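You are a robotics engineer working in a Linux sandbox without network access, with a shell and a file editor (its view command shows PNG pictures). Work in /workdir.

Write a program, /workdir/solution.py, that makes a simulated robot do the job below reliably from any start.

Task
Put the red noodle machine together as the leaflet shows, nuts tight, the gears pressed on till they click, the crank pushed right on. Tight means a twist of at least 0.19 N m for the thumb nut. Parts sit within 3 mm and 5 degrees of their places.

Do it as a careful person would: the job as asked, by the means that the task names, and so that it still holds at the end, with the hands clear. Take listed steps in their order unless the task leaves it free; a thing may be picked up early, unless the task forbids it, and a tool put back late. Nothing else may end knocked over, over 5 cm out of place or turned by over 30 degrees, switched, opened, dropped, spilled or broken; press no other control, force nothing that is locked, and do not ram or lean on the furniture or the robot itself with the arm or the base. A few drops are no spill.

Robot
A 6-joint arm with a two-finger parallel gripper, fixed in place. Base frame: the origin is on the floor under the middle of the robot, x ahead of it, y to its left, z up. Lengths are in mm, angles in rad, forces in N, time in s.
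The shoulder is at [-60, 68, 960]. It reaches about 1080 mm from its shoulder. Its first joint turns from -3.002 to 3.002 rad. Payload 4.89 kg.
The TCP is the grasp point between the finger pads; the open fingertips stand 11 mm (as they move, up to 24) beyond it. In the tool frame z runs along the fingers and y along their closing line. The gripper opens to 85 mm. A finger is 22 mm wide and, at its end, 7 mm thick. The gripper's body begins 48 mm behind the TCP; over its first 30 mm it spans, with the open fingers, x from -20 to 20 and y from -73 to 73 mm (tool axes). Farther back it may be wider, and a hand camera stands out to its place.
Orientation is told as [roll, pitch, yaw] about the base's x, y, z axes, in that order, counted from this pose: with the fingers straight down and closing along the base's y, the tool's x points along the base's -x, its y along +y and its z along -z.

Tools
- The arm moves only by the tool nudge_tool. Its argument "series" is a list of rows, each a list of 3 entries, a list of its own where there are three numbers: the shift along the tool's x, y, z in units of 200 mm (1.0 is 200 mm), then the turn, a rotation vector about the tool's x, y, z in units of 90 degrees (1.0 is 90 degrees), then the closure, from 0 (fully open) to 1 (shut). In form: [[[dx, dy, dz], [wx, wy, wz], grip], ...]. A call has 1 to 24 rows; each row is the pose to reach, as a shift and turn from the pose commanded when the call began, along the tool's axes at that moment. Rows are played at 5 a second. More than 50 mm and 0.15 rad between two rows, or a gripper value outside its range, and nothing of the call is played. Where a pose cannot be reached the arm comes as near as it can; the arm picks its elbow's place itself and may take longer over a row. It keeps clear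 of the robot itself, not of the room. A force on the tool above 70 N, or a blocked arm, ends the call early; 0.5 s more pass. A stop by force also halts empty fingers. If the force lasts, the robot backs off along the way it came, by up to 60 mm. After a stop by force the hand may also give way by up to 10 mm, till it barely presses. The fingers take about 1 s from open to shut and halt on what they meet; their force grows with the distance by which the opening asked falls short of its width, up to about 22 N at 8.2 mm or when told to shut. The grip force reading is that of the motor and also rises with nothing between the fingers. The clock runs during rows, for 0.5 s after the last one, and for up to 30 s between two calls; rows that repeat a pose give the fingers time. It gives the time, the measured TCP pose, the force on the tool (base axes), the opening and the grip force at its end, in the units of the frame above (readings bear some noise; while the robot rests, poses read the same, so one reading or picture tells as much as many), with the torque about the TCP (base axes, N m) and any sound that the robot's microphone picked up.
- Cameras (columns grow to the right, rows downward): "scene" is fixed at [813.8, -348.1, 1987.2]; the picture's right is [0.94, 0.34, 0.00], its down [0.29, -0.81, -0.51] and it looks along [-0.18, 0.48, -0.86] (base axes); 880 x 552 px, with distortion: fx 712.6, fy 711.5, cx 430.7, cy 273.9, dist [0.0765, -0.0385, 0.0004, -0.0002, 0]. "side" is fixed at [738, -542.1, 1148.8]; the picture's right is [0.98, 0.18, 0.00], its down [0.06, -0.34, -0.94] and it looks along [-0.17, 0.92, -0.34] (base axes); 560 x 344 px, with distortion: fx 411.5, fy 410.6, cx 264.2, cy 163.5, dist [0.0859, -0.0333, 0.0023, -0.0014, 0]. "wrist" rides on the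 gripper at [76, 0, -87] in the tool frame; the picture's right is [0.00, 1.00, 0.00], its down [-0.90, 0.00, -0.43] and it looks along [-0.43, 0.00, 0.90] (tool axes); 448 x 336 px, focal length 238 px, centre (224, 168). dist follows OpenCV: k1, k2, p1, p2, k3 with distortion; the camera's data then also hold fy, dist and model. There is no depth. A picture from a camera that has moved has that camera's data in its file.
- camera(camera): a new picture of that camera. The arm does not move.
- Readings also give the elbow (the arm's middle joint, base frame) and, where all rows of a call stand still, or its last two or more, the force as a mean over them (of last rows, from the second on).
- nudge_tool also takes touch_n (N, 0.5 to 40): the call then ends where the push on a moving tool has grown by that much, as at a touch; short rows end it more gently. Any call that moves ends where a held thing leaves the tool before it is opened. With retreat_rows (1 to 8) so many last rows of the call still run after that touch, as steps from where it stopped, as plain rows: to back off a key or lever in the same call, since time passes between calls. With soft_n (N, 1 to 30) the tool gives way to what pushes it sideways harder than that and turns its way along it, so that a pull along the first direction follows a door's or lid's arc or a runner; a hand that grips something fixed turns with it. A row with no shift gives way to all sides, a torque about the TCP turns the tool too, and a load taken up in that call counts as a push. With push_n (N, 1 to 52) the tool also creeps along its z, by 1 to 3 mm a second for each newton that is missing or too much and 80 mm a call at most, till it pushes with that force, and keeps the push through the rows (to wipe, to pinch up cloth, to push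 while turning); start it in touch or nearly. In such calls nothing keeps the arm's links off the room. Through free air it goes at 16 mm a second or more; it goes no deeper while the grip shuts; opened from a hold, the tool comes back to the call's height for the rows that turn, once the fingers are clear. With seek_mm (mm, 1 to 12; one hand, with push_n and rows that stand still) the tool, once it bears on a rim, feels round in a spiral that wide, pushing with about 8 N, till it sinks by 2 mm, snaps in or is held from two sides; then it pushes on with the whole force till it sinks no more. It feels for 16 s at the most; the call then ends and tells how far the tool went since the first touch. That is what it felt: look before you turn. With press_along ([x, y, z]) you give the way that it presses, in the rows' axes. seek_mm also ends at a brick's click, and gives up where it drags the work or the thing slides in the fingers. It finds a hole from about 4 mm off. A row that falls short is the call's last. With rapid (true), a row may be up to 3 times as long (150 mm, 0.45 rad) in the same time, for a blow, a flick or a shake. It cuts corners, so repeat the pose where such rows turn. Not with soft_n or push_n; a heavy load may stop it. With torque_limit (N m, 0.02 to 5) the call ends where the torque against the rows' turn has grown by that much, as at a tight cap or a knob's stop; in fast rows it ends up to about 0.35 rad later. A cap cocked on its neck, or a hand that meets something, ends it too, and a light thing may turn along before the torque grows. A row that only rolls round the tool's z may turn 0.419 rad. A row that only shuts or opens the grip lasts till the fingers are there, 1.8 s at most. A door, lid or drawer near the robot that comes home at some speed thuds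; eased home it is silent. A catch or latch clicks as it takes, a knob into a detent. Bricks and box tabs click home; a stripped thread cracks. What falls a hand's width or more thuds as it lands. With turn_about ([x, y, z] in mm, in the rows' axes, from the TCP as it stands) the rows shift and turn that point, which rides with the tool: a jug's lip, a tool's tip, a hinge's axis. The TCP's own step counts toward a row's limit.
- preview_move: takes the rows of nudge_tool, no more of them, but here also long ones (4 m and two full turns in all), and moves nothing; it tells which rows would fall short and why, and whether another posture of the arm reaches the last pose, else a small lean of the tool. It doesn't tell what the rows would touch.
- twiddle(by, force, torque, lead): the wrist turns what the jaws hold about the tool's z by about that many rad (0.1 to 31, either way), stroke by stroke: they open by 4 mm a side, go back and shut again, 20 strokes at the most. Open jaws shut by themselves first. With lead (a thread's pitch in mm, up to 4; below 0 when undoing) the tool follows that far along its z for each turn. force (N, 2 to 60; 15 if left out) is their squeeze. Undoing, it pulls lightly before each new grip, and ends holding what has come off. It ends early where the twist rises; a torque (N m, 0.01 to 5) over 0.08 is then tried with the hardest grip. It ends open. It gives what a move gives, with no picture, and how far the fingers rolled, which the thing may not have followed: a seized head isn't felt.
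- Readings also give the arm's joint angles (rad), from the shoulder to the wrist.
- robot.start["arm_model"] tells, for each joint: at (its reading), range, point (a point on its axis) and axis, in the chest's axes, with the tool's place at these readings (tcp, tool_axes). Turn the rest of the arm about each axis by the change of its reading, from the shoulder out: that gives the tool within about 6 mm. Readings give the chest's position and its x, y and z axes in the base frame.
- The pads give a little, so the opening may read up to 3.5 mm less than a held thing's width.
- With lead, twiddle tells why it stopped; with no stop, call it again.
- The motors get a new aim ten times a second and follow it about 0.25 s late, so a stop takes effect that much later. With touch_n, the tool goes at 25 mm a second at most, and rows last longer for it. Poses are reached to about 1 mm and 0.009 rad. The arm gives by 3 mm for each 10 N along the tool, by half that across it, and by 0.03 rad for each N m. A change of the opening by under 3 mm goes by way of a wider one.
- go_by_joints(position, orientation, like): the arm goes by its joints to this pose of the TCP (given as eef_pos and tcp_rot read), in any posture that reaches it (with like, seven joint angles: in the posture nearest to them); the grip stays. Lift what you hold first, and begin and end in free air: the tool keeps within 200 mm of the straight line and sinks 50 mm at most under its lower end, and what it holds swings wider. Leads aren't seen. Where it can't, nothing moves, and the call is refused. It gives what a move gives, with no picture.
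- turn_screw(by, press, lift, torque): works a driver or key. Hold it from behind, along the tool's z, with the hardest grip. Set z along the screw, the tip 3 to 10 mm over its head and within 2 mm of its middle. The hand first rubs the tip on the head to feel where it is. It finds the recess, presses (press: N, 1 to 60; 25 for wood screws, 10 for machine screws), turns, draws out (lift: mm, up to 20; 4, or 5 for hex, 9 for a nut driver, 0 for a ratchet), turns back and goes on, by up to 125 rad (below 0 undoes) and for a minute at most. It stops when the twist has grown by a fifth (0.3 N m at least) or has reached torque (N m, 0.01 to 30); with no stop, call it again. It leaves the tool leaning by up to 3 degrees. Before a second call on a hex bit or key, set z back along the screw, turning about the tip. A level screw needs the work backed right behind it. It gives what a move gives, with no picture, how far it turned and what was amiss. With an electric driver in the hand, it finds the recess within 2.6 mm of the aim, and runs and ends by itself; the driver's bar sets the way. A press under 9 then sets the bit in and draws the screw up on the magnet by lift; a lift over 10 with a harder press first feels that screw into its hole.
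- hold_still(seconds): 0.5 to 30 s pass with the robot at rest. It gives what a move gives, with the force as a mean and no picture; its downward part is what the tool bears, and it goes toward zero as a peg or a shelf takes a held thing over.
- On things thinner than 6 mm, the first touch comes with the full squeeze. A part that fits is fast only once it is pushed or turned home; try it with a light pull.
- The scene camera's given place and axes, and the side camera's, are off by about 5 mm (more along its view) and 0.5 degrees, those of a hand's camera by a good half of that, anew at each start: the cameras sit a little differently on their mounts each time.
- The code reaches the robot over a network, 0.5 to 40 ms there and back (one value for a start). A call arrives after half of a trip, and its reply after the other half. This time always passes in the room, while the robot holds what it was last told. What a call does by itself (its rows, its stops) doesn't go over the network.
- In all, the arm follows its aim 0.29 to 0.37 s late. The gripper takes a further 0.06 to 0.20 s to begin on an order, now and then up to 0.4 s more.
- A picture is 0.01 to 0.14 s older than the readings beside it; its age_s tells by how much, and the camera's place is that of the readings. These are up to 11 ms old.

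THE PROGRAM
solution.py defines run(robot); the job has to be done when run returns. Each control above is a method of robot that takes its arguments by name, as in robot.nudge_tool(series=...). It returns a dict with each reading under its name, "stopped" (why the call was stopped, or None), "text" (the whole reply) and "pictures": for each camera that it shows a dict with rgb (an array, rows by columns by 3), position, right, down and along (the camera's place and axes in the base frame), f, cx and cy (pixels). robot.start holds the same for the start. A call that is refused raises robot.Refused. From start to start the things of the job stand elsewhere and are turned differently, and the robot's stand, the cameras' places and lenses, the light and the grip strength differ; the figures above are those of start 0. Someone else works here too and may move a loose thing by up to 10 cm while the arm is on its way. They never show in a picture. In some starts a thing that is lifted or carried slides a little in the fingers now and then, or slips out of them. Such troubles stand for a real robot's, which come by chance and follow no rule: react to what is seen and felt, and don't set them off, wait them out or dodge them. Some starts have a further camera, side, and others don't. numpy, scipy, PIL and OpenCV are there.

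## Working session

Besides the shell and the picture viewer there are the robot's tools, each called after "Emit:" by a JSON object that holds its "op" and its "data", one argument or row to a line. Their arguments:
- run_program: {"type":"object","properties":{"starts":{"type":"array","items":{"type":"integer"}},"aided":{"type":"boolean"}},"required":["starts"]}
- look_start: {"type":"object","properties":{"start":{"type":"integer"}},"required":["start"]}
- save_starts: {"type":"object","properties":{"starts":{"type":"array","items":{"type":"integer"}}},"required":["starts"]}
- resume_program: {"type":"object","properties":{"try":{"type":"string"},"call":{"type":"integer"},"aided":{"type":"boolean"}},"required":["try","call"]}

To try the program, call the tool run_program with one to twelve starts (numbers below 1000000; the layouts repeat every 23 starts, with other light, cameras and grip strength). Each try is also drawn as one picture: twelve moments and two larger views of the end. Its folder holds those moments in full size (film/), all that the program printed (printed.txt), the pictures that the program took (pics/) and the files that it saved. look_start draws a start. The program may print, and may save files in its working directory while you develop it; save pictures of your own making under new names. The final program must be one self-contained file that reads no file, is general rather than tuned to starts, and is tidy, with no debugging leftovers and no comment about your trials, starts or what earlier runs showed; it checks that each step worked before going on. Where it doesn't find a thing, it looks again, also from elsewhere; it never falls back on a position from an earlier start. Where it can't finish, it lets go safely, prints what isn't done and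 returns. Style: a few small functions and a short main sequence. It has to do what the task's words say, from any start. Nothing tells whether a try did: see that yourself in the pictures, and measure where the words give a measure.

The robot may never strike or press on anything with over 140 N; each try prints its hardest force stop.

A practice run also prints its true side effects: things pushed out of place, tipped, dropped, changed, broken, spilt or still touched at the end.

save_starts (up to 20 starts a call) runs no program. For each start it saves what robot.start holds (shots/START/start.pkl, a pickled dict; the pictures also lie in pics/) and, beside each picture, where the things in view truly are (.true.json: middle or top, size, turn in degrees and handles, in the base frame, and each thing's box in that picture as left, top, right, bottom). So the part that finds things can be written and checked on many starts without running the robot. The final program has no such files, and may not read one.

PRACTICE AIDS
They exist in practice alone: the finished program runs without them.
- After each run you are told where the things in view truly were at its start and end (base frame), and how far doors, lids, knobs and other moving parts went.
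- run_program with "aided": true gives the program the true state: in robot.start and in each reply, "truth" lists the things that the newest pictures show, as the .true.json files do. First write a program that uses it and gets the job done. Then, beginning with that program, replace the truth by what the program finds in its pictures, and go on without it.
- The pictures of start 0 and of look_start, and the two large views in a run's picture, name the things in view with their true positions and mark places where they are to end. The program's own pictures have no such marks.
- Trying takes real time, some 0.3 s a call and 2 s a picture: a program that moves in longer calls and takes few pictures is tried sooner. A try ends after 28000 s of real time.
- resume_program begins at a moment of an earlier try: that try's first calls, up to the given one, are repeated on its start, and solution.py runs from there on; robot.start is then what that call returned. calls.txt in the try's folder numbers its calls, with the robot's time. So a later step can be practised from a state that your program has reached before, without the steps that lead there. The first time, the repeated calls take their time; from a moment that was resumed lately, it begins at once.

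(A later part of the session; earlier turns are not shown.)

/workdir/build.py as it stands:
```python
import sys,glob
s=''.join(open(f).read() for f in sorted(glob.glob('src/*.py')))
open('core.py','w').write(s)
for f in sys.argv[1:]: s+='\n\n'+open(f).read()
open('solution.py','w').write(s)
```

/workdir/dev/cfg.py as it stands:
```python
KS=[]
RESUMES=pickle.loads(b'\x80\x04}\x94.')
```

```bash
cd /workdir && ls && wc -l src/*.py dev/*.py && cat src/a_geom.py src/b_parts.py src/c_handling.py
```

```text
D.pkl
K0.pkl
K1.pkl
K15.pkl
K17.pkl
K2.pkl
K20.pkl
K22.pkl
K7.pkl
K9.pkl
R.pkl
ba.py
build.py
core.py
dev
ev.py
explore.py
frame19.pkl
geo.py
lib0.py
mk.py
models.py
mont.py
n14.pkl
o1.txt
o2.txt
pics
r9.sh
rect.py
runs
shots
solution.py
src
src_old1
start0
sv.py
t1.py
t10.py
t11.py
t12.py
t13.py
t14.py
t15.py
t16.py
t17.py
t18.py
t19.py
t2.py
t20.py
t21.py
t22.py
t3.py
t4.py
t5.py
t6.py
t7.py
t8.py
t9.py
tb.py
v
vis.py
z.py
  167 src/a_geom.py
   58 src/b_parts.py
   33 src/c_handling.py
  139 src/d_arm.py
  231 src/e_vision.py
  125 src/f_bench.py
  243 src/g_job.py
    2 dev/cfg.py
   44 dev/h.py
   35 dev/survey.py
   11 dev/x1.py
   22 dev/x2.py
    9 dev/x3.py
 1119 total
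"""Puts the noodle machine together, step by step as its leaflet shows.

Every part has a small solid model. The hand camera finds a part by matching the model's edges, measures it
again in the fingers, and the arm then feels it into its place. Poses are 4x4 matrices; mm, rad, N.
"""
import itertools
from collections import namedtuple
from functools import lru_cache

import cv2
import numpy as np
from scipy.spatial.transform import Rotation

inv, norm, rad = np.linalg.inv, np.linalg.norm, np.radians
UP = np.array([0., 0., 1.])


class Trouble(Exception):
    """A step that could not be done."""


# ---------------------------------------------------------------- poses and solids

def pose(x=0., y=0., z=0., rx=0., ry=0., rz=0.):
    """A shift and a rotation vector as a matrix."""
    T = np.eye(4)
    T[:3, :3], T[:3, 3] = cv2.Rodrigues(np.array([rx, ry, rz], float))[0], (x, y, z)
    return T


def turn_of(T):
    return Rotation.from_matrix(T[:3, :3]).as_rotvec()


def yaw_of(T):
    return np.arctan2(T[1, 0], T[0, 0])


def moved(T, points):
    return np.asarray(points, float) @ T[:3, :3].T + T[:3, 3]


def shifted(T, by):
    return pose(*by) @ T


def placed(T, at):
    """The orientation of T at another point."""
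    return shifted(T, at - T[:3, 3])


def unit(v):
    return v / np.maximum(norm(v, axis=-1, keepdims=True), 1e-9)


def wrap(angle):
    return (angle + np.pi) % (2 * np.pi) - np.pi


def prism(axis, outline, start, end):
    return np.array([np.insert(np.array(outline, float), axis, c, axis=1) for c in (start, end)])


def box(x0, x1, y0, y1, z0, z1):
    return prism(2, [(x0, y0), (x1, y0), (x1, y1), (x0, y1)], z0, z1)


def rod(axis, radius, start, end, centre=(0, 0)):
    a = np.arange(20) * np.pi / 10
    return prism(axis, np.c_[np.cos(a), np.sin(a)] * radius + centre, start, end)


def faces(solid):
    """Outward normals and offsets of a prism's sides and of its two ends."""
    a, b = solid
    cap = np.cross(a[1] - a[0], a[2] - a[1])
    normals = unit(np.vstack([np.cross(np.roll(a, -1, 0) - a, b - a), cap, cap]))
    on = np.vstack([a, a[0], b[0]])
    normals *= np.sign(np.sum(normals * (on - solid.mean((0, 1))), 1))[:, None]
    return normals, np.sum(normals * on, 1)


def edge_samples(solid, gap, hole):
    """Rows of (point, direction, normal, other normal) along a prism's edges; a hole has only its two rims."""
    normals, n = faces(solid)[0], solid.shape[1]
    for i in range(n):
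        j = (i + 1) % n
        lines = [(solid[0, i], solid[0, j], n), (solid[1, i], solid[1, j], n + 1), (solid[0, i], solid[1, i], (i - 1) % n)]
        for a, b, other in lines[:2 if hole else 3]:
            count = int(norm(b - a) / gap + .6) or int(n > 8 and i % 2 == 0)
            for t in (np.arange(count) + .5) / max(count, 1):
                yield a + t * (b - a), unit(b - a), normals[other if hole else i], normals[other]


class Shape:
    """A union of convex prisms, with points along its edges, and points inside its first prism to judge its colour by."""

    def __init__(self, name, solids, holes=(), colour=None, gap=2.):
        self.name, self.colour = name, colour
        self.planes = [faces(s) for s in solids]
        self.corners = np.vstack([s.reshape(-1, 3) for s in solids])
        self.centre = (self.corners.min(0) + self.corners.max(0)) / 2
        self.radius = norm(self.corners - self.centre, axis=1).max()
        bulk = np.array([np.ptp(s.reshape(-1, 3), axis=0).prod() for s in solids])
        self.inner = np.vstack([s.mean((0, 1)) * (1 - k) + s.reshape(-1, 3) * k
                                for s, b in zip(solids, bulk) if abs(b - bulk[0]) < 1 for k in (.4, .7)])
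        rows = [r for s in solids for r in edge_samples(s, gap, False)]
        rims = [r for s in holes for r in edge_samples(s, gap, True)]
        p, t, n1, n2 = np.array(rows + rims).transpose(1, 0, 2)
        rim, sharp = np.arange(len(p)) >= len(rows), np.sum(n1 * n2, 1) < .85
        filled = sum(1 * (self.distance(p + .05 * (a * n1 + b * n2)) < 0) for a, b in ((1, 1), (1, -1), (-1, 1)))
        real = rim | np.where(sharp, filled % 2 == 0, self.distance(p + .05 * n1) > 0)
        self.points, self.along, self.n1, self.n2, self.sharp = (v[real] for v in (p, t, n1, n2, sharp | rim))

    def distance(self, points):
        """About how far each point is outside the shape; negative inside."""
        return np.min([(points @ n.T - d).max(1) for n, d in self.planes], 0)

    def hides(self, eye, points):
        hidden = np.zeros(len(points), bool)
        for n, d in self.planes:
            slope = (eye - points) @ n.T
            t = (d - .15 - points @ n.T) / np.where(abs(slope) < 1e-9, 1e-9, slope)
            hidden |= np.where(slope < 0, t, 0).max(1) < np.where(slope >= 0, t, 1).min(1)
        return hidden

    def visible(self, eye):
        a, b = (np.sum((eye - self.points) * n, 1) > 0 for n in (self.n1, self.n2))
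        i = np.flatnonzero((a ^ b) | (self.sharp & a & b))
        return i[~self.hides(eye, self.points[i])]


class Thing:
    """A shape at a pose in the base frame."""

    def __init__(self, shape, T):
        self.shape, self.T, self.support, self.evidence = shape, T, 0., 0.

    @property
    def centre(self):
        return moved(self.T, self.shape.centre)

    def carried(self, T):
        return Thing(self.shape, T @ self.T)

    def distance(self, points):
        return self.shape.distance(moved(inv(self.T), points))

    def gap(self, other, far=30.):
        """About how far the two things are apart, up to far; negative where they overlap."""
        gap = far
        if norm(self.centre - other.centre) > self.shape.radius + other.shape.radius + far:
            return gap
        for a, b in ((self, other), (other, self)):
            points = moved(inv(a.T) @ b.T, b.shape.points)
            near = points[np.all((points > a.shape.corners.min(0) - far) & (points < a.shape.corners.max(0) + far), 1)]
            gap = min(gap, a.shape.distance(near).min(initial=far))
        return gap

    def overlaps(self, other, depth):
        return self.gap(other, 0) < -depth or other.distance(moved(self.T, self.shape.inner)).min() < 1 - depth / 2

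    def may_hide(self, other, eye):
        ray, to = other.centre - eye, self.centre - eye
        return norm(to - ray * np.clip(to @ ray / (ray @ ray), 0, 1)) < self.shape.radius + other.shape.radius


# ---------------------------------------------------------------- the kit

BOTH = (1, -1)
SLOTS = (-47, -17, 17, 47)          # along the frame's y: drive, smooth, ribbed, ribbed
PEGS = (-67.5, -22.5, 22.5, 67.5)    # where the gears hang in their rack
AXLE_Z, WALL_TOP, BAR_TOP = 94, 114, 124


def frame_shape():
    """The origin lies on the table midway between the walls; x points to the crank's side."""
    solids = [box(-121, 89, -89, 89, 0, 13)]
    cuts = [-84] + [y + m * 5.55 for y in SLOTS for m in (-1, 1)] + [84]
    for m in BOTH:
        solids += [box(m * 60, m * 74, -84, 84, 14, 89), rod(2, 2.4, 14, 29, (-110, m * 45))]
        for a, b in zip(cuts[::2], cuts[1::2]):
            top = [(b - 1.8 * (b < 84) - .01, WALL_TOP), (a + 1.8 * (a > -84) + .01, WALL_TOP)]
            solids.append(prism(0, [(a, 89), (b, 89), (b, 111), *top, (a, 111)], m * 60, m * 74))
        for n in BOTH:
            solids.append(rod(2, 2.9, WALL_TOP, 136.2, (m * 67, n * 72)))
            solids += [box(m * 54.2, m * 60, n * 47 + k * 2.5, n * 47 + k * 7.3, 42, 67.8) for k in BOTH]
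    return Shape('frame', solids, colour='red', gap=3)


def roller_shape(name, end):
    """The gear's seat is at -x."""
    return Shape(name, [rod(0, 14.1, -58.4, 58.4), rod(0, 5, -76, -58.4), rod(0, 4, -90.3, -76), rod(0, 5, 58.4, end)])


def gear_shape(name, places, rack=()):
    solids = [rod(0, r, a, b, (y, 0)) for y in places for r, a, b in ((14.8, -4.1, 4.1), (9, 4.1, 16.1))]
    return Shape(name, [*solids, *rack], [rod(0, 4.2, -4.1, 16.1, (y, 0)) for y in places], 'black')


def hopper_shape():
    solids = []
    for m in BOTH:
        solids += [prism(0, [(-13.9, 0), (13.9, 0), (23.8, 40), (-23.8, 40)], m * 55.2, m * 58),
                   prism(0, [(m * 13.9, 0), (m * 23.8, 40), (m * 21.1, 40), (m * 11.2, 0)], -55.2, 55.2),
                   box(m * 58, m * 76.5, -9, 9, 9, 13)]
    return Shape('hopper', solids, [rod(2, 3.8, 9, 13, (m * 67, 0)) for m in BOTH])


FRAME, HOPPER = frame_shape(), hopper_shape()
DRIVE, SMOOTH, RIBBED = roller_shape('drive roller', 100.3), roller_shape('smooth roller', 77.3), roller_shape('ribbed roller', 77.3)
PLATE = box(-9.5, -5, -90, 90, -21, 6.5)
GEAR, GEAR_ROW, GEAR_RACK = gear_shape('gear', [0]), gear_shape('row of gears', PEGS, [PLATE]), Shape('gear rack', [PLATE])
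WIPER = Shape('wiper', [box(-59, 59, -2, 2, -32, 0)], colour='steel')
BAR = Shape('bar', [box(-84, 84, -7, 7, -10, 0)] + [box(x - 4.8, x + 4.8, -6.9, 6.9, -23, -10) for x in SLOTS]
            + [rod(2, 2.6, 0, 10.7, (m * 32, 0)) for m in BOTH], [rod(2, 3.4, -10, 0, (m * 72, 0)) for m in BOTH], 'steel')
NUT = Shape('thumb nut', [rod(2, 12.9, 5, 14.6), rod(2, 8, 0, 5)], [rod(2, 3, 0, 14.6)], 'brass')
GUARD = Shape('guard', [box(-63.8, 63.8, *side) for side in ((3, 17.1, 0, 10), (-.8, 3, 0, 103), (-17.5, -.8, 100, 103))],
              [rod(2, 3.5, 0, 10, (m * 45, 8.3)) for m in BOTH], 'brass')
CRANK = Shape('crank', [rod(0, 10, 0, 20), box(20, 24.4, -9.3, 65.5, -7.3, 7.3), rod(0, 9.9, 25.4, 69, (58, 0))], [rod(0, 5.25, 0, 20)])
TRAY = Shape('tray', [box(-170, 170, -124.5, 124.5, 0, 4)] + [box(-170, 170, m * 120.5, m * 124.5, 4, 12) for m in BOTH]
             + [box(m * 166, m * 170, -120.5, 120.5, 4, 12) for m in BOTH], colour='blue', gap=6)
LEAFLET = Shape('leaflet', [prism(0, [(0, 0), (148, 257), (150, 256), (2, 0)], -210, 210)], gap=8)


# ---------------------------------------------------------------- how each part lies, is held and goes in

def spins(axis, step):
    return [pose(**{axis: a}) for a in rad(np.arange(0, 360, step))]


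# rests: how it may lie.  point, bite, width: where the pads meet it, how far the tips go beyond that, its width there.
# offsets, holds: shifts and turns of the grasp that serve as well.  twins: turns of its seat that look the same.
# way: the side of the frame that it comes from.  entry: how far from its seat it first meets the machine.
# short: how far from its seat the fingers may leave it.
Handling = namedtuple('Handling', 'rests point bite width offsets holds twins way entry short')
ENDS, ALONG, ROUND, ONLY = spins('rz', 180), (0, 15, -15, 30, -30), spins('rx', 10), [pose()]
ROLLER = Handling([pose(z=24)], (0, 0, 0), 6, 28.2, ALONG, ROUND, spins('rx', 5), UP, 34, 0)
HANDLING = {
    WIPER: Handling([pose(z=38)], (0, 0, -7), 7, 4, ALONG, ONLY, ENDS, UP, 23, 0),
    DRIVE: ROLLER, SMOOTH: ROLLER, RIBBED: ROLLER,
    BAR: Handling([pose(z=26), pose(z=9, rx=np.pi / 2)], (0, 0, -4), 4, 14, (0, 14, -14, 52, -52), ONLY, ENDS, UP, 24, 0),
    NUT: Handling([pose(z=2)], (0, 0, 11), 3, 25.8, (0,), spins('rz', 15), spins('rz', 30), UP, 14, 7),
    GEAR: Handling([pose(z=25)], (17, 0, 0), 6, 18, (0,), ROUND, ROUND, (-1, 0, 0), 16, 4),
    GUARD: Handling([pose(z=2)], (0, -7.25, 101.5), 3, 20.5, ALONG, ONLY, ONLY, UP, 17, 6),
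    HOPPER: Handling([pose(z=2)], (0, 0, 38), 10, 47.6, ALONG, ONLY, ENDS, UP, 12, 0),
    CRANK: Handling([pose(z=14), pose(z=14, rx=np.pi)], (8, 0, 0), 5, 20, (0,), ROUND, ROUND, (1, 0, 0), 22, 8),
}

# The leaflet's steps: each part with its seat in the frame.
STEPS = ([(WIPER, pose(0, y, 78.6)) for y in (-47, 47)]
         + [(shape, pose(0, y, AXLE_Z)) for shape, y in zip((DRIVE, SMOOTH, RIBBED, RIBBED), SLOTS)]
         + [(BAR, pose(m * 67, 0, BAR_TOP, rz=np.pi / 2)) for m in BOTH]
         + [(NUT, pose(m * 67, n * 72, BAR_TOP)) for m in BOTH for n in BOTH]
         + [(GEAR, pose(-80.1, y, AXLE_Z, rz=np.pi)) for y in SLOTS]
         + [(GUARD, pose(-101.7, 0, 14, rz=np.pi / 2)), (HOPPER, pose(0, -32, 115)), (CRANK, pose(80.3, -47, AXLE_Z, rx=-np.pi / 2))])
```

```bash
cd /workdir && cat src/d_arm.py src/f_bench.py
```

```text
# ---------------------------------------------------------------- the arm

DOWN = pose(ry=np.pi)                # the tool at zero roll, pitch and yaw
CAMERA = pose(76.3, 0, -86.7) @ pose(ry=-.4457) @ pose(rz=np.pi / 2)


def tip_reach(width):
    """How far the fingertips stand beyond the TCP at an opening."""
    return np.sqrt(57.5 ** 2 - (width / 2 - 5.5) ** 2) - 33.2


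def fingers(width):
    """The two fingers and the palm as solids in the tool frame."""
    tip, w = tip_reach(width), width / 2
    outlines = [(11, [(w, tip), (w + 7, tip), (w + 7.5, tip - 38), (w, tip - 38)]),
                (9, [(w + 7, tip - 6.5), (w + 12, tip - 6.5), (w + 14.5, tip - 11), (w + 15, tip - 38), (w + 7, tip - 38)]),
                (19, [(w + 2, tip - 38), (w + 15, tip - 33), (w + 32, tip - 48), (w + 34, -55), (10, -55)]),
                (20, [(0, -48), (40, -48), (40, -60), (0, -60)])]
    return [prism(0, np.array(outline) * (m, 1), -half, half) for half, outline in outlines for m in BOTH]


@lru_cache(None)
def hand_shape(width):
    """Fingers, body, wrist and camera in the tool frame."""
    return Shape('hand', fingers(width) + [box(-20, 20, -66, 66, -90, -55), rod(2, 44, -260, -78), box(50, 98, -22, 22, -112, -76)], gap=4)


def tilt_of(T):
    return np.arccos(np.clip(-T[2, 2], -1, 1))


def lean_and_yaw(T):
    """Splits a tool's orientation into a lean from the vertical and a turn about the vertical."""
    axis = np.cross(-UP, T[:3, 2])
    lean = unit(axis) * np.arctan2(norm(axis), -T[2, 2])
    return lean, yaw_of(pose(0, 0, 0, *-lean) @ T @ DOWN)


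def tool_at(point, yaw, lean=(0, 0, 0)):
    return pose(*point, *lean) @ pose(rz=yaw) @ DOWN


class Arm:
    """Moves the tool and keeps the latest readings."""
    JOINTS = [0, 1, 3, 4, 5, 6]

    def __init__(self, robot):
        self.robot, self.closure, self.least_width, self.heard = robot, 0., None, ''
        self.note(robot.start)
        model, chest = robot.start['arm_model'], np.array(robot.start['chest position'])
        self.home, self.limits, self.pivots, self.axes = (
            np.array(model[k])[self.JOINTS] for k in ('at', 'range', 'point', 'axis'))
        self.pivots = self.pivots + chest
        self.home_tool = pose(*(model['tcp'] + chest))
        self.home_tool[:3, :3] = np.transpose(model['tool_axes'])

    def note(self, reply):
        self.reply, self.width = reply, reply['width']
        self.heard += str(reply.get('heard', ''))
        self.T = pose(*reply['eef_pos'], *Rotation.from_euler('xyz', reply['tcp_rot']).as_rotvec()) @ DOWN
        if self.least_width and self.width < self.least_width:
            self.least_width = None
            raise Trouble('the part slipped out of the fingers')
        return reply

    def joints_for(self, T):
        """Joint angles that reach T with the elbow up and some travel to spare, or None."""
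        out = T[:2, 3] - self.pivots[0, :2]
        swing = np.arctan2(out[1], out[0]) - np.arcsin(min(1, 134 / norm(out)))
        q = np.array([swing, .5, 1.4, 1.9, np.pi / 2, wrap(swing - lean_and_yaw(T)[1])])
        for _ in range(25):
            link, pivots, axes = np.eye(4), [], []
            for pivot, axis, angle in zip(self.pivots, self.axes, q - self.home):
                pivots.append(moved(link, pivot))
                axes.append(link[:3, :3] @ axis)
                link = link @ pose(*pivot, *axis * angle) @ pose(*-pivot)
            tool = link @ self.home_tool
            error = np.r_[(T - tool)[:3, 3] / 300, turn_of(T @ inv(tool))]
            if abs(error).max() < 1e-3:
                q[5] = wrap(q[5])
                inside = np.all(abs(q - self.limits.mean(1)) < np.diff(self.limits)[:, 0] / 2 - .06)
                return q if inside and q[2] > .25 and .35 < q[4] < 2.8 else None
            J = np.vstack([np.cross(axes, tool[:3, 3] - pivots).T / 300, np.transpose(axes)])
            step = np.linalg.solve(J.T @ J + 1e-4 * np.eye(6), J.T @ error)
            q += step * min(1, .4 / abs(step).max())
        return None

    def reaches(self, *poses):
        return all(self.joints_for(T) is not None for T in poses)

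    def play(self, path, **options):
        """Runs through the poses; returns why it stopped early, or None."""
        origin = self.T
        for k in range(0, len(path), 24):
            steps = [inv(origin) @ T for T in path[k:k + 24]]
            rows = [[(S[:3, 3] / 200).tolist(), (turn_of(S) / (np.pi / 2)).tolist(), self.closure] for S in steps]
            if self.note(self.robot.nudge_tool(series=rows, **options))['stopped']:
                return self.reply['stopped']
            origin = path[k:k + 24][-1]
        return None

    def within_reach(self, T):
        """T, drawn toward the robot if it is too far out."""
        for back in range(0, 400, 15):
            near = shifted(T, -back * unit(T[:3, 3] * (1, 1, 0))) @ pose(rz=back / 2000)
            if self.reaches(near):
                return near
        return T

    def route(self, start, goal, step=40.):
        """Poses along a straight line; the wrist turns the way round that its range allows."""
        (lean0, yaw0), (lean1, yaw1) = lean_and_yaw(start), lean_and_yaw(goal)
        shift, turn = (goal - start)[:3, 3], wrap(yaw1 - yaw0)
        if abs(turn) > .1 or norm(shift) > 60:
            a, b = self.joints_for(start), self.joints_for(goal)
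            if a is not None and b is not None:
                about = (b[0] - b[5]) - (a[0] - a[5])
                turn = about + wrap(turn - about)
        count = int(max(norm(shift) / step, (abs(turn) + norm(lean1 - lean0)) / .13)) + 1
        return [tool_at(start[:3, 3] + shift * t, yaw0 + turn * t, lean0 + (lean1 - lean0) * t) for t in np.arange(1, count + 1) / count]

    def line(self, goal, step=40., **options):
        return self.play(self.route(self.T, goal, step), **options)

    def press(self, way, force, rows=8, **options):
        """Creeps along a way until the tool pushes with that force."""
        return self.play([self.T] * rows, push_n=force, press_along=(way @ self.T[:3, :3]).tolist(), **options)

    def open_to(self, width):
        self.closure, self.least_width = float(np.clip(1 - width / 85, 0, 1)), None
        self.play([self.T])

    def rest(self):
        self.note(self.robot.hold_still(seconds=.5))

    def picture(self):
        return self.robot.camera(camera='wrist')['pictures']['wrist']


# ---------------------------------------------------------------- the table and what is on it

TABLE = 740.
HALF_TURN = np.arange(60) * np.pi / 60
FRAME_BEARINGS = ((.3, -.45, 270), (1.2, .3, 290), (2.6, 0, 250), (-.2, .3, 330), (-1.3, 0, 240), (-2.6, 0, 300))
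SEARCH_BEARINGS = ((0, -.3, 330), (0, .3, 330), (1.5, .3, 300), (-1.5, .3, 300))


class Bench:
    """What the robot knows of its table, and the looks and moves that rest on that."""

    def __init__(self, robot):
        self.robot, self.arm, self.mount = robot, Arm(robot), np.eye(4)
        self.frame = self.patch = self.held = self.last_seen = None      # held: in the tool's frame
        self.fixtures, self.loose, self.fitted = [], [], []       # fitted: in the machine frame's own

    @property
    def machine(self):
        return [self.frame] + [part.carried(self.frame.T) for part in self.fitted] if self.frame else []

    @property
    def things(self):
        return self.machine + self.loose + self.fixtures

    def around(self, thing):
        """What may hide a thing or stand in its place."""
        load = [self.held.carried(self.arm.T)] if self.held else []
        return [t for t in self.things + load if t is not thing and t.shape is not TRAY]

    def look(self):
        self.arm.rest()
        return View(self.arm.picture()).on_hand(self.arm.T, self.arm.width, self.mount)

    def clearance(self, tool, width, load=None):
        """The least gap that the hand, and a load in it, would leave to the table and to the things on it."""
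        movers = [Thing(hand_shape(round(width)), tool)] + ([load.carried(tool)] if load else [])
        floor = min(moved(m.T, m.shape.corners)[:, 2].min() for m in movers) - self.patch[2, 3]
        return min([floor] + [m.gap(t) for m in movers for t in self.things])

    def travel(self, goal):
        """Goes up, across and down to a pose, as low as the things on the way allow."""
        arm = self.arm
        for height in max(arm.T[2, 3], goal[2, 3]) + np.arange(0, 400, 25):
            a, b = (arm.within_reach(shifted(T, UP * (height - T[2, 3]))) for T in (arm.T, goal))
            across = arm.route(a, b)
            if all(self.clearance(T, arm.width, self.held) > 18 for T in across):
                break
        if arm.play(arm.route(arm.T, a) + across + arm.route(b, goal)):
            raise Trouble('the arm was stopped on its way')

    def look_from(self, tool):
        self.travel(self.arm.within_reach(tool))
        return self.look()

    def look_round(self, centre, bearings):
        """Pictures of a point from several sides, leans and distances."""
        views, out = [], np.arctan2(centre[1], centre[0])
        for yaw, pitch, distance in bearings:
            tool = pose(rz=out + yaw) @ pose(ry=pitch) @ DOWN
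            camera = tool @ CAMERA
            tool = self.arm.within_reach(placed(tool, centre - moved(camera, (0, -.12 * distance, distance))))
            if self.clearance(tool, self.arm.width, self.held) > 20:
                views.append(self.look_from(tool))
        return views

    # ------------------------------------------------------------ finding things

    def find_trays(self):
        """Lays the working patch over the two trays that the fixed camera shows; its y points to the robot's side."""
        view = View(self.robot.camera(camera='scene')['pictures']['scene'])
        maps = EdgeMaps([view], pose(650, 0, TABLE), (650, 1200))
        blue = (maps.mean(8, lambda image: has_colour(image, 'blue')) > .02).astype('u1')
        blue = cv2.morphologyEx(cv2.morphologyEx(blue, cv2.MORPH_OPEN, np.ones((3, 3))), cv2.MORPH_CLOSE, np.ones((23, 23)))
        blobs = []
        for outline in cv2.findContours(blue, cv2.RETR_EXTERNAL, cv2.CHAIN_APPROX_SIMPLE)[0]:
            (middle, (w, h), _), area = cv2.minAreaRect(outline), cv2.contourArea(cv2.convexHull(outline))
            if area * CELL ** 2 > 25000:
                blobs.append((area * (area / (w * h)) ** 3, moved(maps.corner, np.r_[middle, 0] * CELL)))
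        if len(blobs) < 2:
            return False
        a, b = sorted((at for _, at in sorted(blobs, key=lambda blob: blob[0])[-2:]), key=lambda at: at[1])
        self.patch = pose(*(a + b) / 2, rz=np.arctan2(*(b - a)[1::-1]))
        return True

    def sweep(self, shift=0):
        """Pictures of the whole patch, there and back."""
        stations = [(m * s, y + shift, m) for y, m in ((90, -1), (-150, 1)) for s in np.linspace(-460, 460, 7)]
        return [self.look_from(self.patch @ pose(x, y, 300, rx=-.15) @ pose(rz=np.pi * (m < 0)) @ DOWN) for x, y, m in stations]

    def calibrate(self, views):
        """Fits the frame's place and the hand camera's true seat together."""
        for _ in range(2):
            self.frame = fit(best_way_round(self.frame, views, []), views, (2, 2, 1, .003, .003, .02), reaches=(5, 4, 3, 2, 1.5, 1.5),
                             mount_spread=(2, 2, 3, .005, .005, .005))
        self.mount, self.patch[2, 3] = inv(views[0].nominal) @ views[0].T, self.frame.T[2, 3]

    def survey(self):
        """Finds the frame, the fixtures and the loose parts."""
        if not self.find_trays():
            raise Trouble('the trays were not found')
        views = self.sweep()
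        whole = self.patch @ pose(0, -50), (660, 400)
        self.frame, = find(FRAME, [pose()], EdgeMaps(views, *whole), [], 1, least=.1)
        behind = EdgeMaps(views, self.patch @ pose(0, -280), (400, 150))
        self.fixtures = find(LEAFLET, [pose()], behind, self.machine, 1, np.pi + rad(np.arange(-21, 22, 3)))
        self.calibrate(views + self.look_round(self.frame.centre, FRAME_BEARINGS))
        maps = EdgeMaps(views, self.patch @ pose(0, -50), (660, 400))
        self.fixtures += find(TRAY, [pose()], maps, self.machine, 2, HALF_TURN)
        for row in find(GEAR_ROW, [pose(z=25)], maps, self.around(None), 1, HALF_TURN, least=.12):
            self.fixtures.append(Thing(GEAR_RACK, row.T))
            self.loose += [Thing(GEAR, row.T @ pose(y=y)) for y in PEGS]
        self.loose += name_rollers(find(SMOOTH, ROLLER.rests, maps, self.around(None), 4), views)
        for shape, count in ((GUARD, 1), (CRANK, 1), (HOPPER, 1), (NUT, 4), (WIPER, 2), (BAR, 2)):
            self.loose += find(shape, HANDLING[shape].rests, maps, self.around(None), count)

    def search(self, shape, near=None):
        """Looks for parts of a shape round a place, or else all over the table."""
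        if near is None:
            maps = EdgeMaps(self.sweep(), self.patch @ pose(0, -50), (660, 400))
        else:
            near = placed(self.patch, np.r_[near[:2], self.patch[2, 3]])
            maps = EdgeMaps(self.look_round(near[:3, 3], SEARCH_BEARINGS), near, (170, 170))
        self.loose += find(shape, HANDLING[shape].rests, maps, self.around(None), 1, least=.3)
```

```bash
cd /workdir && cat src/g_job.py dev/x1.py dev/h.py mk.py
```

```text
# ---------------------------------------------------------------- taking parts and putting them in

ASIDES = ((0, 0), (1.3, 0), (-1.3, 0), (0, 1.2), (0, -1.2), (2.6, 0), (-2.6, 0))


def grasps(part):
    """Tool poses in a part's frame, the plainest first."""
    how, found = HANDLING[part.shape], []
    for turn, offset, pitch, end in itertools.product(how.holds, how.offsets, rad([0, 10, -10, 20, -20, 30, -30, 40, -40]), ENDS):
        hold = turn @ pose(*how.point) @ pose(offset, ry=pitch) @ end @ DOWN @ pose(z=how.bite - tip_reach(how.width))
        if tilt_of(part.T @ hold) < .8:
            found.append((tilt_of(part.T @ hold) + abs(pitch) + abs(offset) / 100, hold))
    return [hold for _, hold in sorted(found, key=lambda f: f[0])]


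class Fitter(Bench):
    """Takes the parts from the table and puts them into the frame."""

    def seating(self, held, seat):
        """The seat's twin to which the hand can bring a held part most nearly upright, or None."""
        how = HANDLING[held.shape]
        way = self.frame.T[:3, :3] @ how.way
        tools = [(self.frame.T @ seat @ twin @ inv(held.T), seat @ twin) for twin in how.twins]
        for tool, twin in sorted(tools, key=lambda t: round(tilt_of(t[0]), 2)):
            if (tilt_of(tool) < 1 and self.clearance(shifted(tool, way * how.short), how.width + 4) > .8
                    and self.arm.reaches(tool, shifted(tool, way * 60))):
                return twin
        return None

    def plan_grasp(self, part, seat):
        """A grasp that the arm reaches, that leaves room for the fingers, and that suits the seat; and its opening."""
        width = HANDLING[part.shape].width
        for slack, margin in ((7, 1.8), (4, 1.2), (2.5, .3)):
            for hold in grasps(part):
                tool, opening = part.T @ hold, width + 2 * slack
                if (self.arm.reaches(tool, tool @ pose(z=-45), shifted(tool, UP * 35))
                        and all(self.clearance(tool @ pose(z=-back), opening) > margin for back in (0, 12, 30))
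                        and self.seating(Thing(part.shape, inv(hold)), seat) is not None):
                    return hold, opening
        raise Trouble(f'no way to grip the {part.shape.name}')

    def locate(self, shape):
        """A loose part of that shape; one that is missing is looked for where it was last, then everywhere."""
        for near in [None, None] if self.last_seen is None else [self.last_seen, None, None]:
            if not any(t.shape is shape for t in self.loose):
                self.search(shape, near)
        for part in self.loose:
            if part.shape is shape:
                return part
        raise Trouble(f'no {shape.name} was found')

    def confirm(self, part, views):
        """Measures a part anew; one that the last view does not show in its place is given up as missing."""
        seen = measure(part, views, self.around(part), spread=(4, 4, 2, .02, .02, .03), reaches=(8, 5, 3, 2, 1.5))
        last = fit(seen, views[-1:], (3, 3, .1, .001, .001, .03), self.around(part), reaches=(6, 4, 2, 1.5))
        print('   confirm', part.shape.name, (seen.centre - part.centre).round(1), 'z %.1f' % (seen.T - self.patch)[2, 3], '%.2f %.2f' % (seen.support, last.support), (last.centre - seen.centre).round(1))  # DEV
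        if seen.support < .2 or last.support < .17 or norm(last.centre - seen.centre) > 3:
            self.loose.remove(part)
            self.last_seen = part.centre
            raise Trouble(f'the {part.shape.name} is not where it was')
        part.T = seen.T

    def take(self, part, seat):
        """Looks at a part from close by, grips it and lifts it out."""
        arm, how = self.arm, HANDLING[part.shape]
        tool = part.T @ self.plan_grasp(part, seat)[0]
        arm.open_to(85)
        views = [self.look_from(tool @ pose(-50, 30, -110)), self.look_from(tool @ pose(z=-55))]
        self.confirm(part, views)
        hold, opening = self.plan_grasp(part, seat)
        arm.open_to(opening)
        self.approach(part.T @ hold @ pose(z=-45))
        for back in (20, 0):
            if arm.line(part.T @ hold @ pose(z=-back), step=5, touch_n=6):
                raise Trouble(f'the fingers met something at the {part.shape.name}')
        self.confirm(part, views + [self.look()])
        arm.open_to(0)
        if not how.width - 4.5 < arm.width < how.width + 2:
            raise Trouble(f'the fingers did not close on the {part.shape.name}')
        self.loose.remove(part)
        self.held, arm.least_width = part.carried(inv(arm.T)), max(1.5, how.width - 7)
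        self.held.T[1, 3] -= moved(self.held.T, moved(hold, (0, 0, tip_reach(how.width) - how.bite)))[1]
        if part.shape is GEAR:
            arm.line(shifted(arm.T, part.T[:3, 0] * 26), step=5)
        arm.line(shifted(arm.T, UP * 35), step=7)
        self.check_held(self.look())

    def approach(self, goal):
        if norm((goal - self.arm.T)[:3, 3]) < 25 and norm(turn_of(inv(goal) @ self.arm.T)) < .3:
            self.arm.line(goal)
        else:
            self.travel(goal)

    def check_held(self, view):
        """Measures the part in the fingers; it is taken to have slid only where that fits clearly better."""
        how, part = HANDLING[self.held.shape], self.held.carried(self.arm.T)
        pads = self.arm.T @ pose(z=tip_reach(how.width) - how.bite)
        slides = [pose(x, 0, z, ry=pitch) for x in (-4, -2, 0, 2, 4) for z in (0, 3) for pitch in (-.06, 0, .06)]
        tries = [fit(part.carried(pads @ slide @ inv(pads)), [view], (1, .2, .5, .005, .02, .005), reaches=(4, 2.5, 1.5), pivot=pads) for slide in slides]
        best, same = max(tries, key=lambda t: t.evidence), fit(part, [view], (.1, .2, .1, .005, .002, .005), reaches=(2, 1.5, 1.5), pivot=pads)
        print(f'   #{CALLS[0]} held', d6(inv(pads) @ same.T @ inv(part.T) @ pads).round(1), '%.0f' % same.evidence, d6(inv(pads) @ best.T @ inv(part.T) @ pads).round(1), '%.0f w%.1f' % (best.evidence, self.arm.width))  # DEV
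        if best.evidence > same.evidence + 20 and part.shape is not WIPER:
            same = best
        self.held = same.carried(inv(self.arm.T))

    def check_frame(self, view):
        seen = fit(self.frame, [view], (2, 2, .1, .001, .001, .02), self.around(self.frame))
        print('      frame', d6(inv(self.frame.T) @ seen.T)[[0, 1, 5]].round(1), '%.2f' % seen.support)  # DEV
        if norm(seen.centre - self.frame.centre) > 1.2 or norm(turn_of(inv(self.frame.T) @ seen.T)) > .01:
            self.frame = seen

    def aim(self):
        view = self.look()
        self.check_held(view)
        self.check_frame(view)

    def tool_for(self, seat, back=0.):
        """Where the tool must be for the held part to stand that far before its seat."""
        return self.frame.T @ shifted(seat, np.multiply(HANDLING[self.held.shape].way, back)) @ inv(self.held.T)

    def stand_off(self, seat):
        """How far the held part is from its seat."""
        return (inv(self.frame.T) @ self.arm.T @ self.held.T - seat)[:3, 3] @ HANDLING[self.held.shape].way

    def push(self, way, force, **options):
        """Pushes along a way until the tool goes no further."""
        for _ in range(4):
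            before = self.arm.T
            self.arm.press(way, force, **options)
            if (self.arm.T - before)[:3, 3] @ way < .7:
                break

    def enter_askew(self, seat):
        """A wiper is hardly shorter than the gap between the walls, so it goes down askew and is turned straight there."""
        for turn in (.3, -.3):
            askew = seat @ pose(rz=turn)
            if self.arm.reaches(self.tool_for(askew, 26), self.tool_for(askew, 80)):
                break
        self.travel(self.tool_for(askew, 80))
        self.aim()
        if self.arm.line(self.tool_for(askew, 29), step=5, touch_n=4):
            raise Trouble('the wiper did not go between the walls')
        self.arm.play([self.tool_for(seat @ pose(rz=turn * k), 29) for k in (.7, .4, .25, .15, .07, 0)])

    def insert(self, seat):
        """Brings the held part into its seat; where it lands on a rim, it is drawn back and tried a little to one side."""
        arm, shape, how = self.arm, self.held.shape, HANDLING[self.held.shape]
        inward, arm.heard = -self.frame.T[:3, :3] @ how.way, ''
        if shape is WIPER:
            self.enter_askew(seat)
        else:
            self.travel(self.tool_for(seat, how.entry + 45))
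            self.aim()
            arm.line(self.tool_for(seat, how.entry + 10), step=5, touch_n=4)
        for a, b in ASIDES:
            self.aim()
            goal = shifted(seat, (a, b, 0) if how.way[2] else (0, a, b))
            for back in (6, 3):
                arm.line(self.tool_for(goal, how.entry + back), step=3)
            arm.line(self.tool_for(goal, how.short - 1), step=2, touch_n=5)
            print('  at', shape.name, off(self, seat), 'tilt %.0f' % np.degrees(tilt_of(arm.T)))  # DEV
            if shape not in (GEAR, CRANK) or self.stand_off(seat) > how.short + 2:
                self.push(inward, 5)
            print('  pushed', off(self, seat), arm.reply['force'], arm.reply['ft_torque'])  # DEV
            if self.stand_off(seat) < how.short + (2.5 if shape is NUT else 6.5):
                return
            arm.line(shifted(arm.T, -inward * (how.entry + 8 - self.stand_off(seat))), step=4)
        raise Trouble(f'the {shape.name} did not go in')

    def release(self):
        self.arm.open_to(HANDLING[self.held.shape].width + 5)
        self.held = None
        self.arm.line(self.arm.T @ pose(z=-50), step=12)

    def tighten(self, seat):
        """Turns the nut down its stud until the twist says that it is tight."""
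        arm = self.arm
        arm.least_width = None
        for _ in range(6):
            text = arm.note(self.robot.twiddle(by=31, force=15, torque=.26, lead=1.))['text']
            print('  twiddled', off(self, seat))  # DEV
            if 'rose to the torque' in text:
                return
            arm.line(self.tool_for(seat, max(self.stand_off(seat) - 1, 0)), step=3)
        raise Trouble('the thumb nut did not get tight')

    def press_home(self, shape, seat):
        """Pushes a gear or the crank along its shaft with the shut fingertips."""
        arm, how = self.arm, HANDLING[shape]
        inward, end = -self.frame.T[:3, :3] @ how.way, moved(self.frame.T @ seat, ({GEAR: 16.1, CRANK: 24.4}[shape], 0, 0))
        tools = [tool_at(end - inward * 11 + UP * (tip_reach(0) - 6), yaw_of(self.frame.T) + turn) for turn in (0, np.pi)]
        tool = min((T for T in tools if arm.reaches(T, shifted(T, UP * 50 - inward * 20))), key=lambda T: norm(turn_of(inv(T) @ arm.T)))
        arm.open_to(0)
        self.approach(shifted(tool, UP * 45 - inward * 18))
        arm.line(shifted(tool, -inward * 18), step=5, touch_n=5)
        arm.line(shifted(tool, inward * 2), step=2, touch_n=4)
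        for force in (4, 8, 14, 18):
            arm.press(inward, force, rows=10)
            print('  home', force, ((arm.T - tool)[:3, 3] @ self.frame.T[:3, :3]).round(1), (arm.reply['force'] @ self.frame.T[:3, :3]).round(1))  # DEV
            if 'snap' in arm.heard:
                break
        arm.line(shifted(arm.T, -inward * 10), step=4)
        arm.line(shifted(arm.T, UP * 50), step=12)

    def inspect(self, shape, seat):
        """Whether the part is seen to sit in its seat."""
        view = self.look()
        self.check_frame(view)
        part = Thing(shape, self.frame.T @ seat)
        seen = fit(part, [view], (1.5, 1.5, 1.5, .02, .02, .02), self.around(None))
        print('  inspect', ((seen.centre - part.centre) @ self.frame.T[:3, :3]).round(1), '%.2f' % seen.support)  # DEV

    def clear_hand(self):
        """After trouble: gives up what has slipped away, and backs the hand off."""
        arm = self.arm
        if self.held and not arm.least_width:
            self.held, self.last_seen = None, arm.T[:3, 3]
        if self.held:
            raise Trouble('still holding')
        arm.open_to(arm.width + 8)
        arm.line(arm.T @ pose(z=-50), step=12)

    def mount_part(self, shape, seat):
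        """One step of the leaflet, tried again where it goes wrong."""
        for _ in range(5):
            try:
                if not self.held:
                    self.take(self.locate(shape), seat)
                    mark(self, f'{len(self.fitted)}h')  # DEV
                twin = self.seating(self.held, seat)
                self.insert(twin)
                if shape is NUT:
                    self.tighten(twin)
                self.release()
                if shape in (GEAR, CRANK):
                    self.press_home(shape, seat)
                self.inspect(shape, twin)
                self.fitted.append(Thing(shape, seat))
                return
            except Trouble as trouble:
                print(f'{trouble}; trying again')
                self.clear_hand()
        raise Trouble(f'the {shape.name} could not be put in')
def off(b,seat): return (d6(inv(b.frame.T)@b.arm.T@b.held.T@inv(placed(seat,np.zeros(3))))-np.r_[seat[:3,3],0,0,0]).round(1)
def run(robot):
    R=RESUMES[min(RESUMES,key=lambda t:abs(t-robot.start.get('time_s',0)))] if RESUMES else None
    b=Fitter(Spy(robot,R))
    try:
        if R: restore(b,R); CALLS[0]=R['call']
        else: b.survey(); mark(b,0)
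        for k in KS:
            b.mount_part(*STEPS[k]); mark(b,k+1)
    except Trouble as t: print('TROUBLE',t); say('TROUBLE',t,len(b.fitted))
    finally: dump()
import pickle,os,time,re
np.set_printoptions(precision=2,suppress=True,linewidth=170)
SH={k:v for k,v in globals().items() if isinstance(v,Shape)}; NM={v:k for k,v in SH.items()}
CALLS=[0]; VIEWS=[]
FULL=open('full.txt','w'); KEYS=set()
LOG=open('log.txt','w'); say=print
def print(*a,**k): say(*a,**k,file=LOG,flush=True)
class Spy:
    def __init__(s,r,R=None):
        s.r=r; s.start=r.start; s.Refused=r.Refused
        if R: s.start={**r.start,**r.hold_still(seconds=.5)}; R['call']+=1
    def __getattr__(s,k):
        def f(**a):
            CALLS[0]+=1; rep=getattr(s.r,k)(**a)
            if k!='camera':
                FULL.write(f'#{CALLS[0]} {k} '+str({x:y for x,y in a.items() if x!='series'})+'\n'+rep['text']+'\n'+str([x for x in rep if x not in KEYS])+'\n'); KEYS.update(rep)
                extra=[l for l in rep['text'].split('\n') if l.split(':')[0] not in('time_s','eef_pos','tcp_rot','force','ft_torque','width','grip_force','joint angles','elbow','chest position','chest axes','truth')]
                extra=re.sub(r'joints allow[^]]*]|; the commanded pose now lies.*got|the force on the tool changed by as much as was asked','',' '.join(extra))
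                if rep.get("stopped") or k not in("nudge_tool","hold_still") or any(w in extra for w in('heard','short','seek','felt')): print(f'   #{CALLS[0]} {k}',{x:y for x,y in a.items() if x not in('series','press_along')},'F',np.array(rep['force']),'w',rep['width'],'|',extra[:400])
            return rep
        return f
def pack(ts): return [(NM[t.shape],t.T) for t in ts if t]
def unpack(l): return [Thing(SH[k],T) for k,T in l]
def state(b): return dict(mount=b.mount,patch=b.patch.copy(),frame=pack([b.frame]),held=pack([b.held]),fixtures=pack(b.fixtures),loose=pack(b.loose),fitted=pack(b.fitted),closure=b.arm.closure)
def restore(b,d):
    b.mount,b.patch,b.arm.closure=d['mount'],d['patch'],d['closure']; b.frame=unpack(d['frame'])[0]; b.held=(unpack(d['held'])+[None])[0]; b.arm.least_width=b.held and 1.5
    b.fixtures,b.loose,b.fitted=(unpack(d[k]) for k in('fixtures','loose','fitted'))
SAVED={}
def mark(b,tag):
    SAVED[tag]=dict(state(b),call=CALLS[0]); pickle.dump(SAVED,open('state.pkl','wb')); print(f'== {tag} call {CALLS[0]}')
def d6(T): return np.r_[T[:3,3],np.degrees(turn_of(T))]
_look=Bench.look
def look(b):
    b.arm.rest(); pic=b.arm.picture(); v=View(pic).on_hand(b.arm.T,b.arm.width,b.mount)
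    VIEWS.append(dict(call=CALLS[0],pic=pic,T=b.arm.T,width=b.arm.width,state=state(b) if b.frame else None)); return v
Bench.look=look
_fit=fit; LAST=[None]
def fit(*a,**k): LAST[0]=_fit(*a,**k); return LAST[0]
def dump(): pickle.dump(VIEWS,open('views.pkl','wb'))
def wrapm(name,before,after):
    f=getattr(Bench,name)
    def g(b,*a,**k):
        x=before(b,*a); r=f(b,*a,**k); after(b,x,*a); return r
    setattr(Bench,name,g)
"""python3 mk.py dev/x.py 'KS' [run tag]...: builds a dev solution, optionally resuming from marked states"""
import sys,pickle,subprocess
R={}
for run,t in zip(sys.argv[3::2],sys.argv[4::2]):
    S=pickle.load(open(f'runs/{run}/state.pkl','rb')); d=S[int(t) if t.isdigit() else t]
    tm=[float(l.split()[1]) for l in open(f'runs/{run}/calls.txt') if l.split()[0]==str(d['call'])][0]; R[tm]=d; print(run,'call',d['call'],tm)
open('dev/cfg.py','w').write(f'KS={sys.argv[2]}\nRESUMES=pickle.loads({pickle.dumps(R)!r})\n')
subprocess.run(['python3','build.py','dev/h.py','dev/cfg.py']+sys.argv[1].split(','))
```

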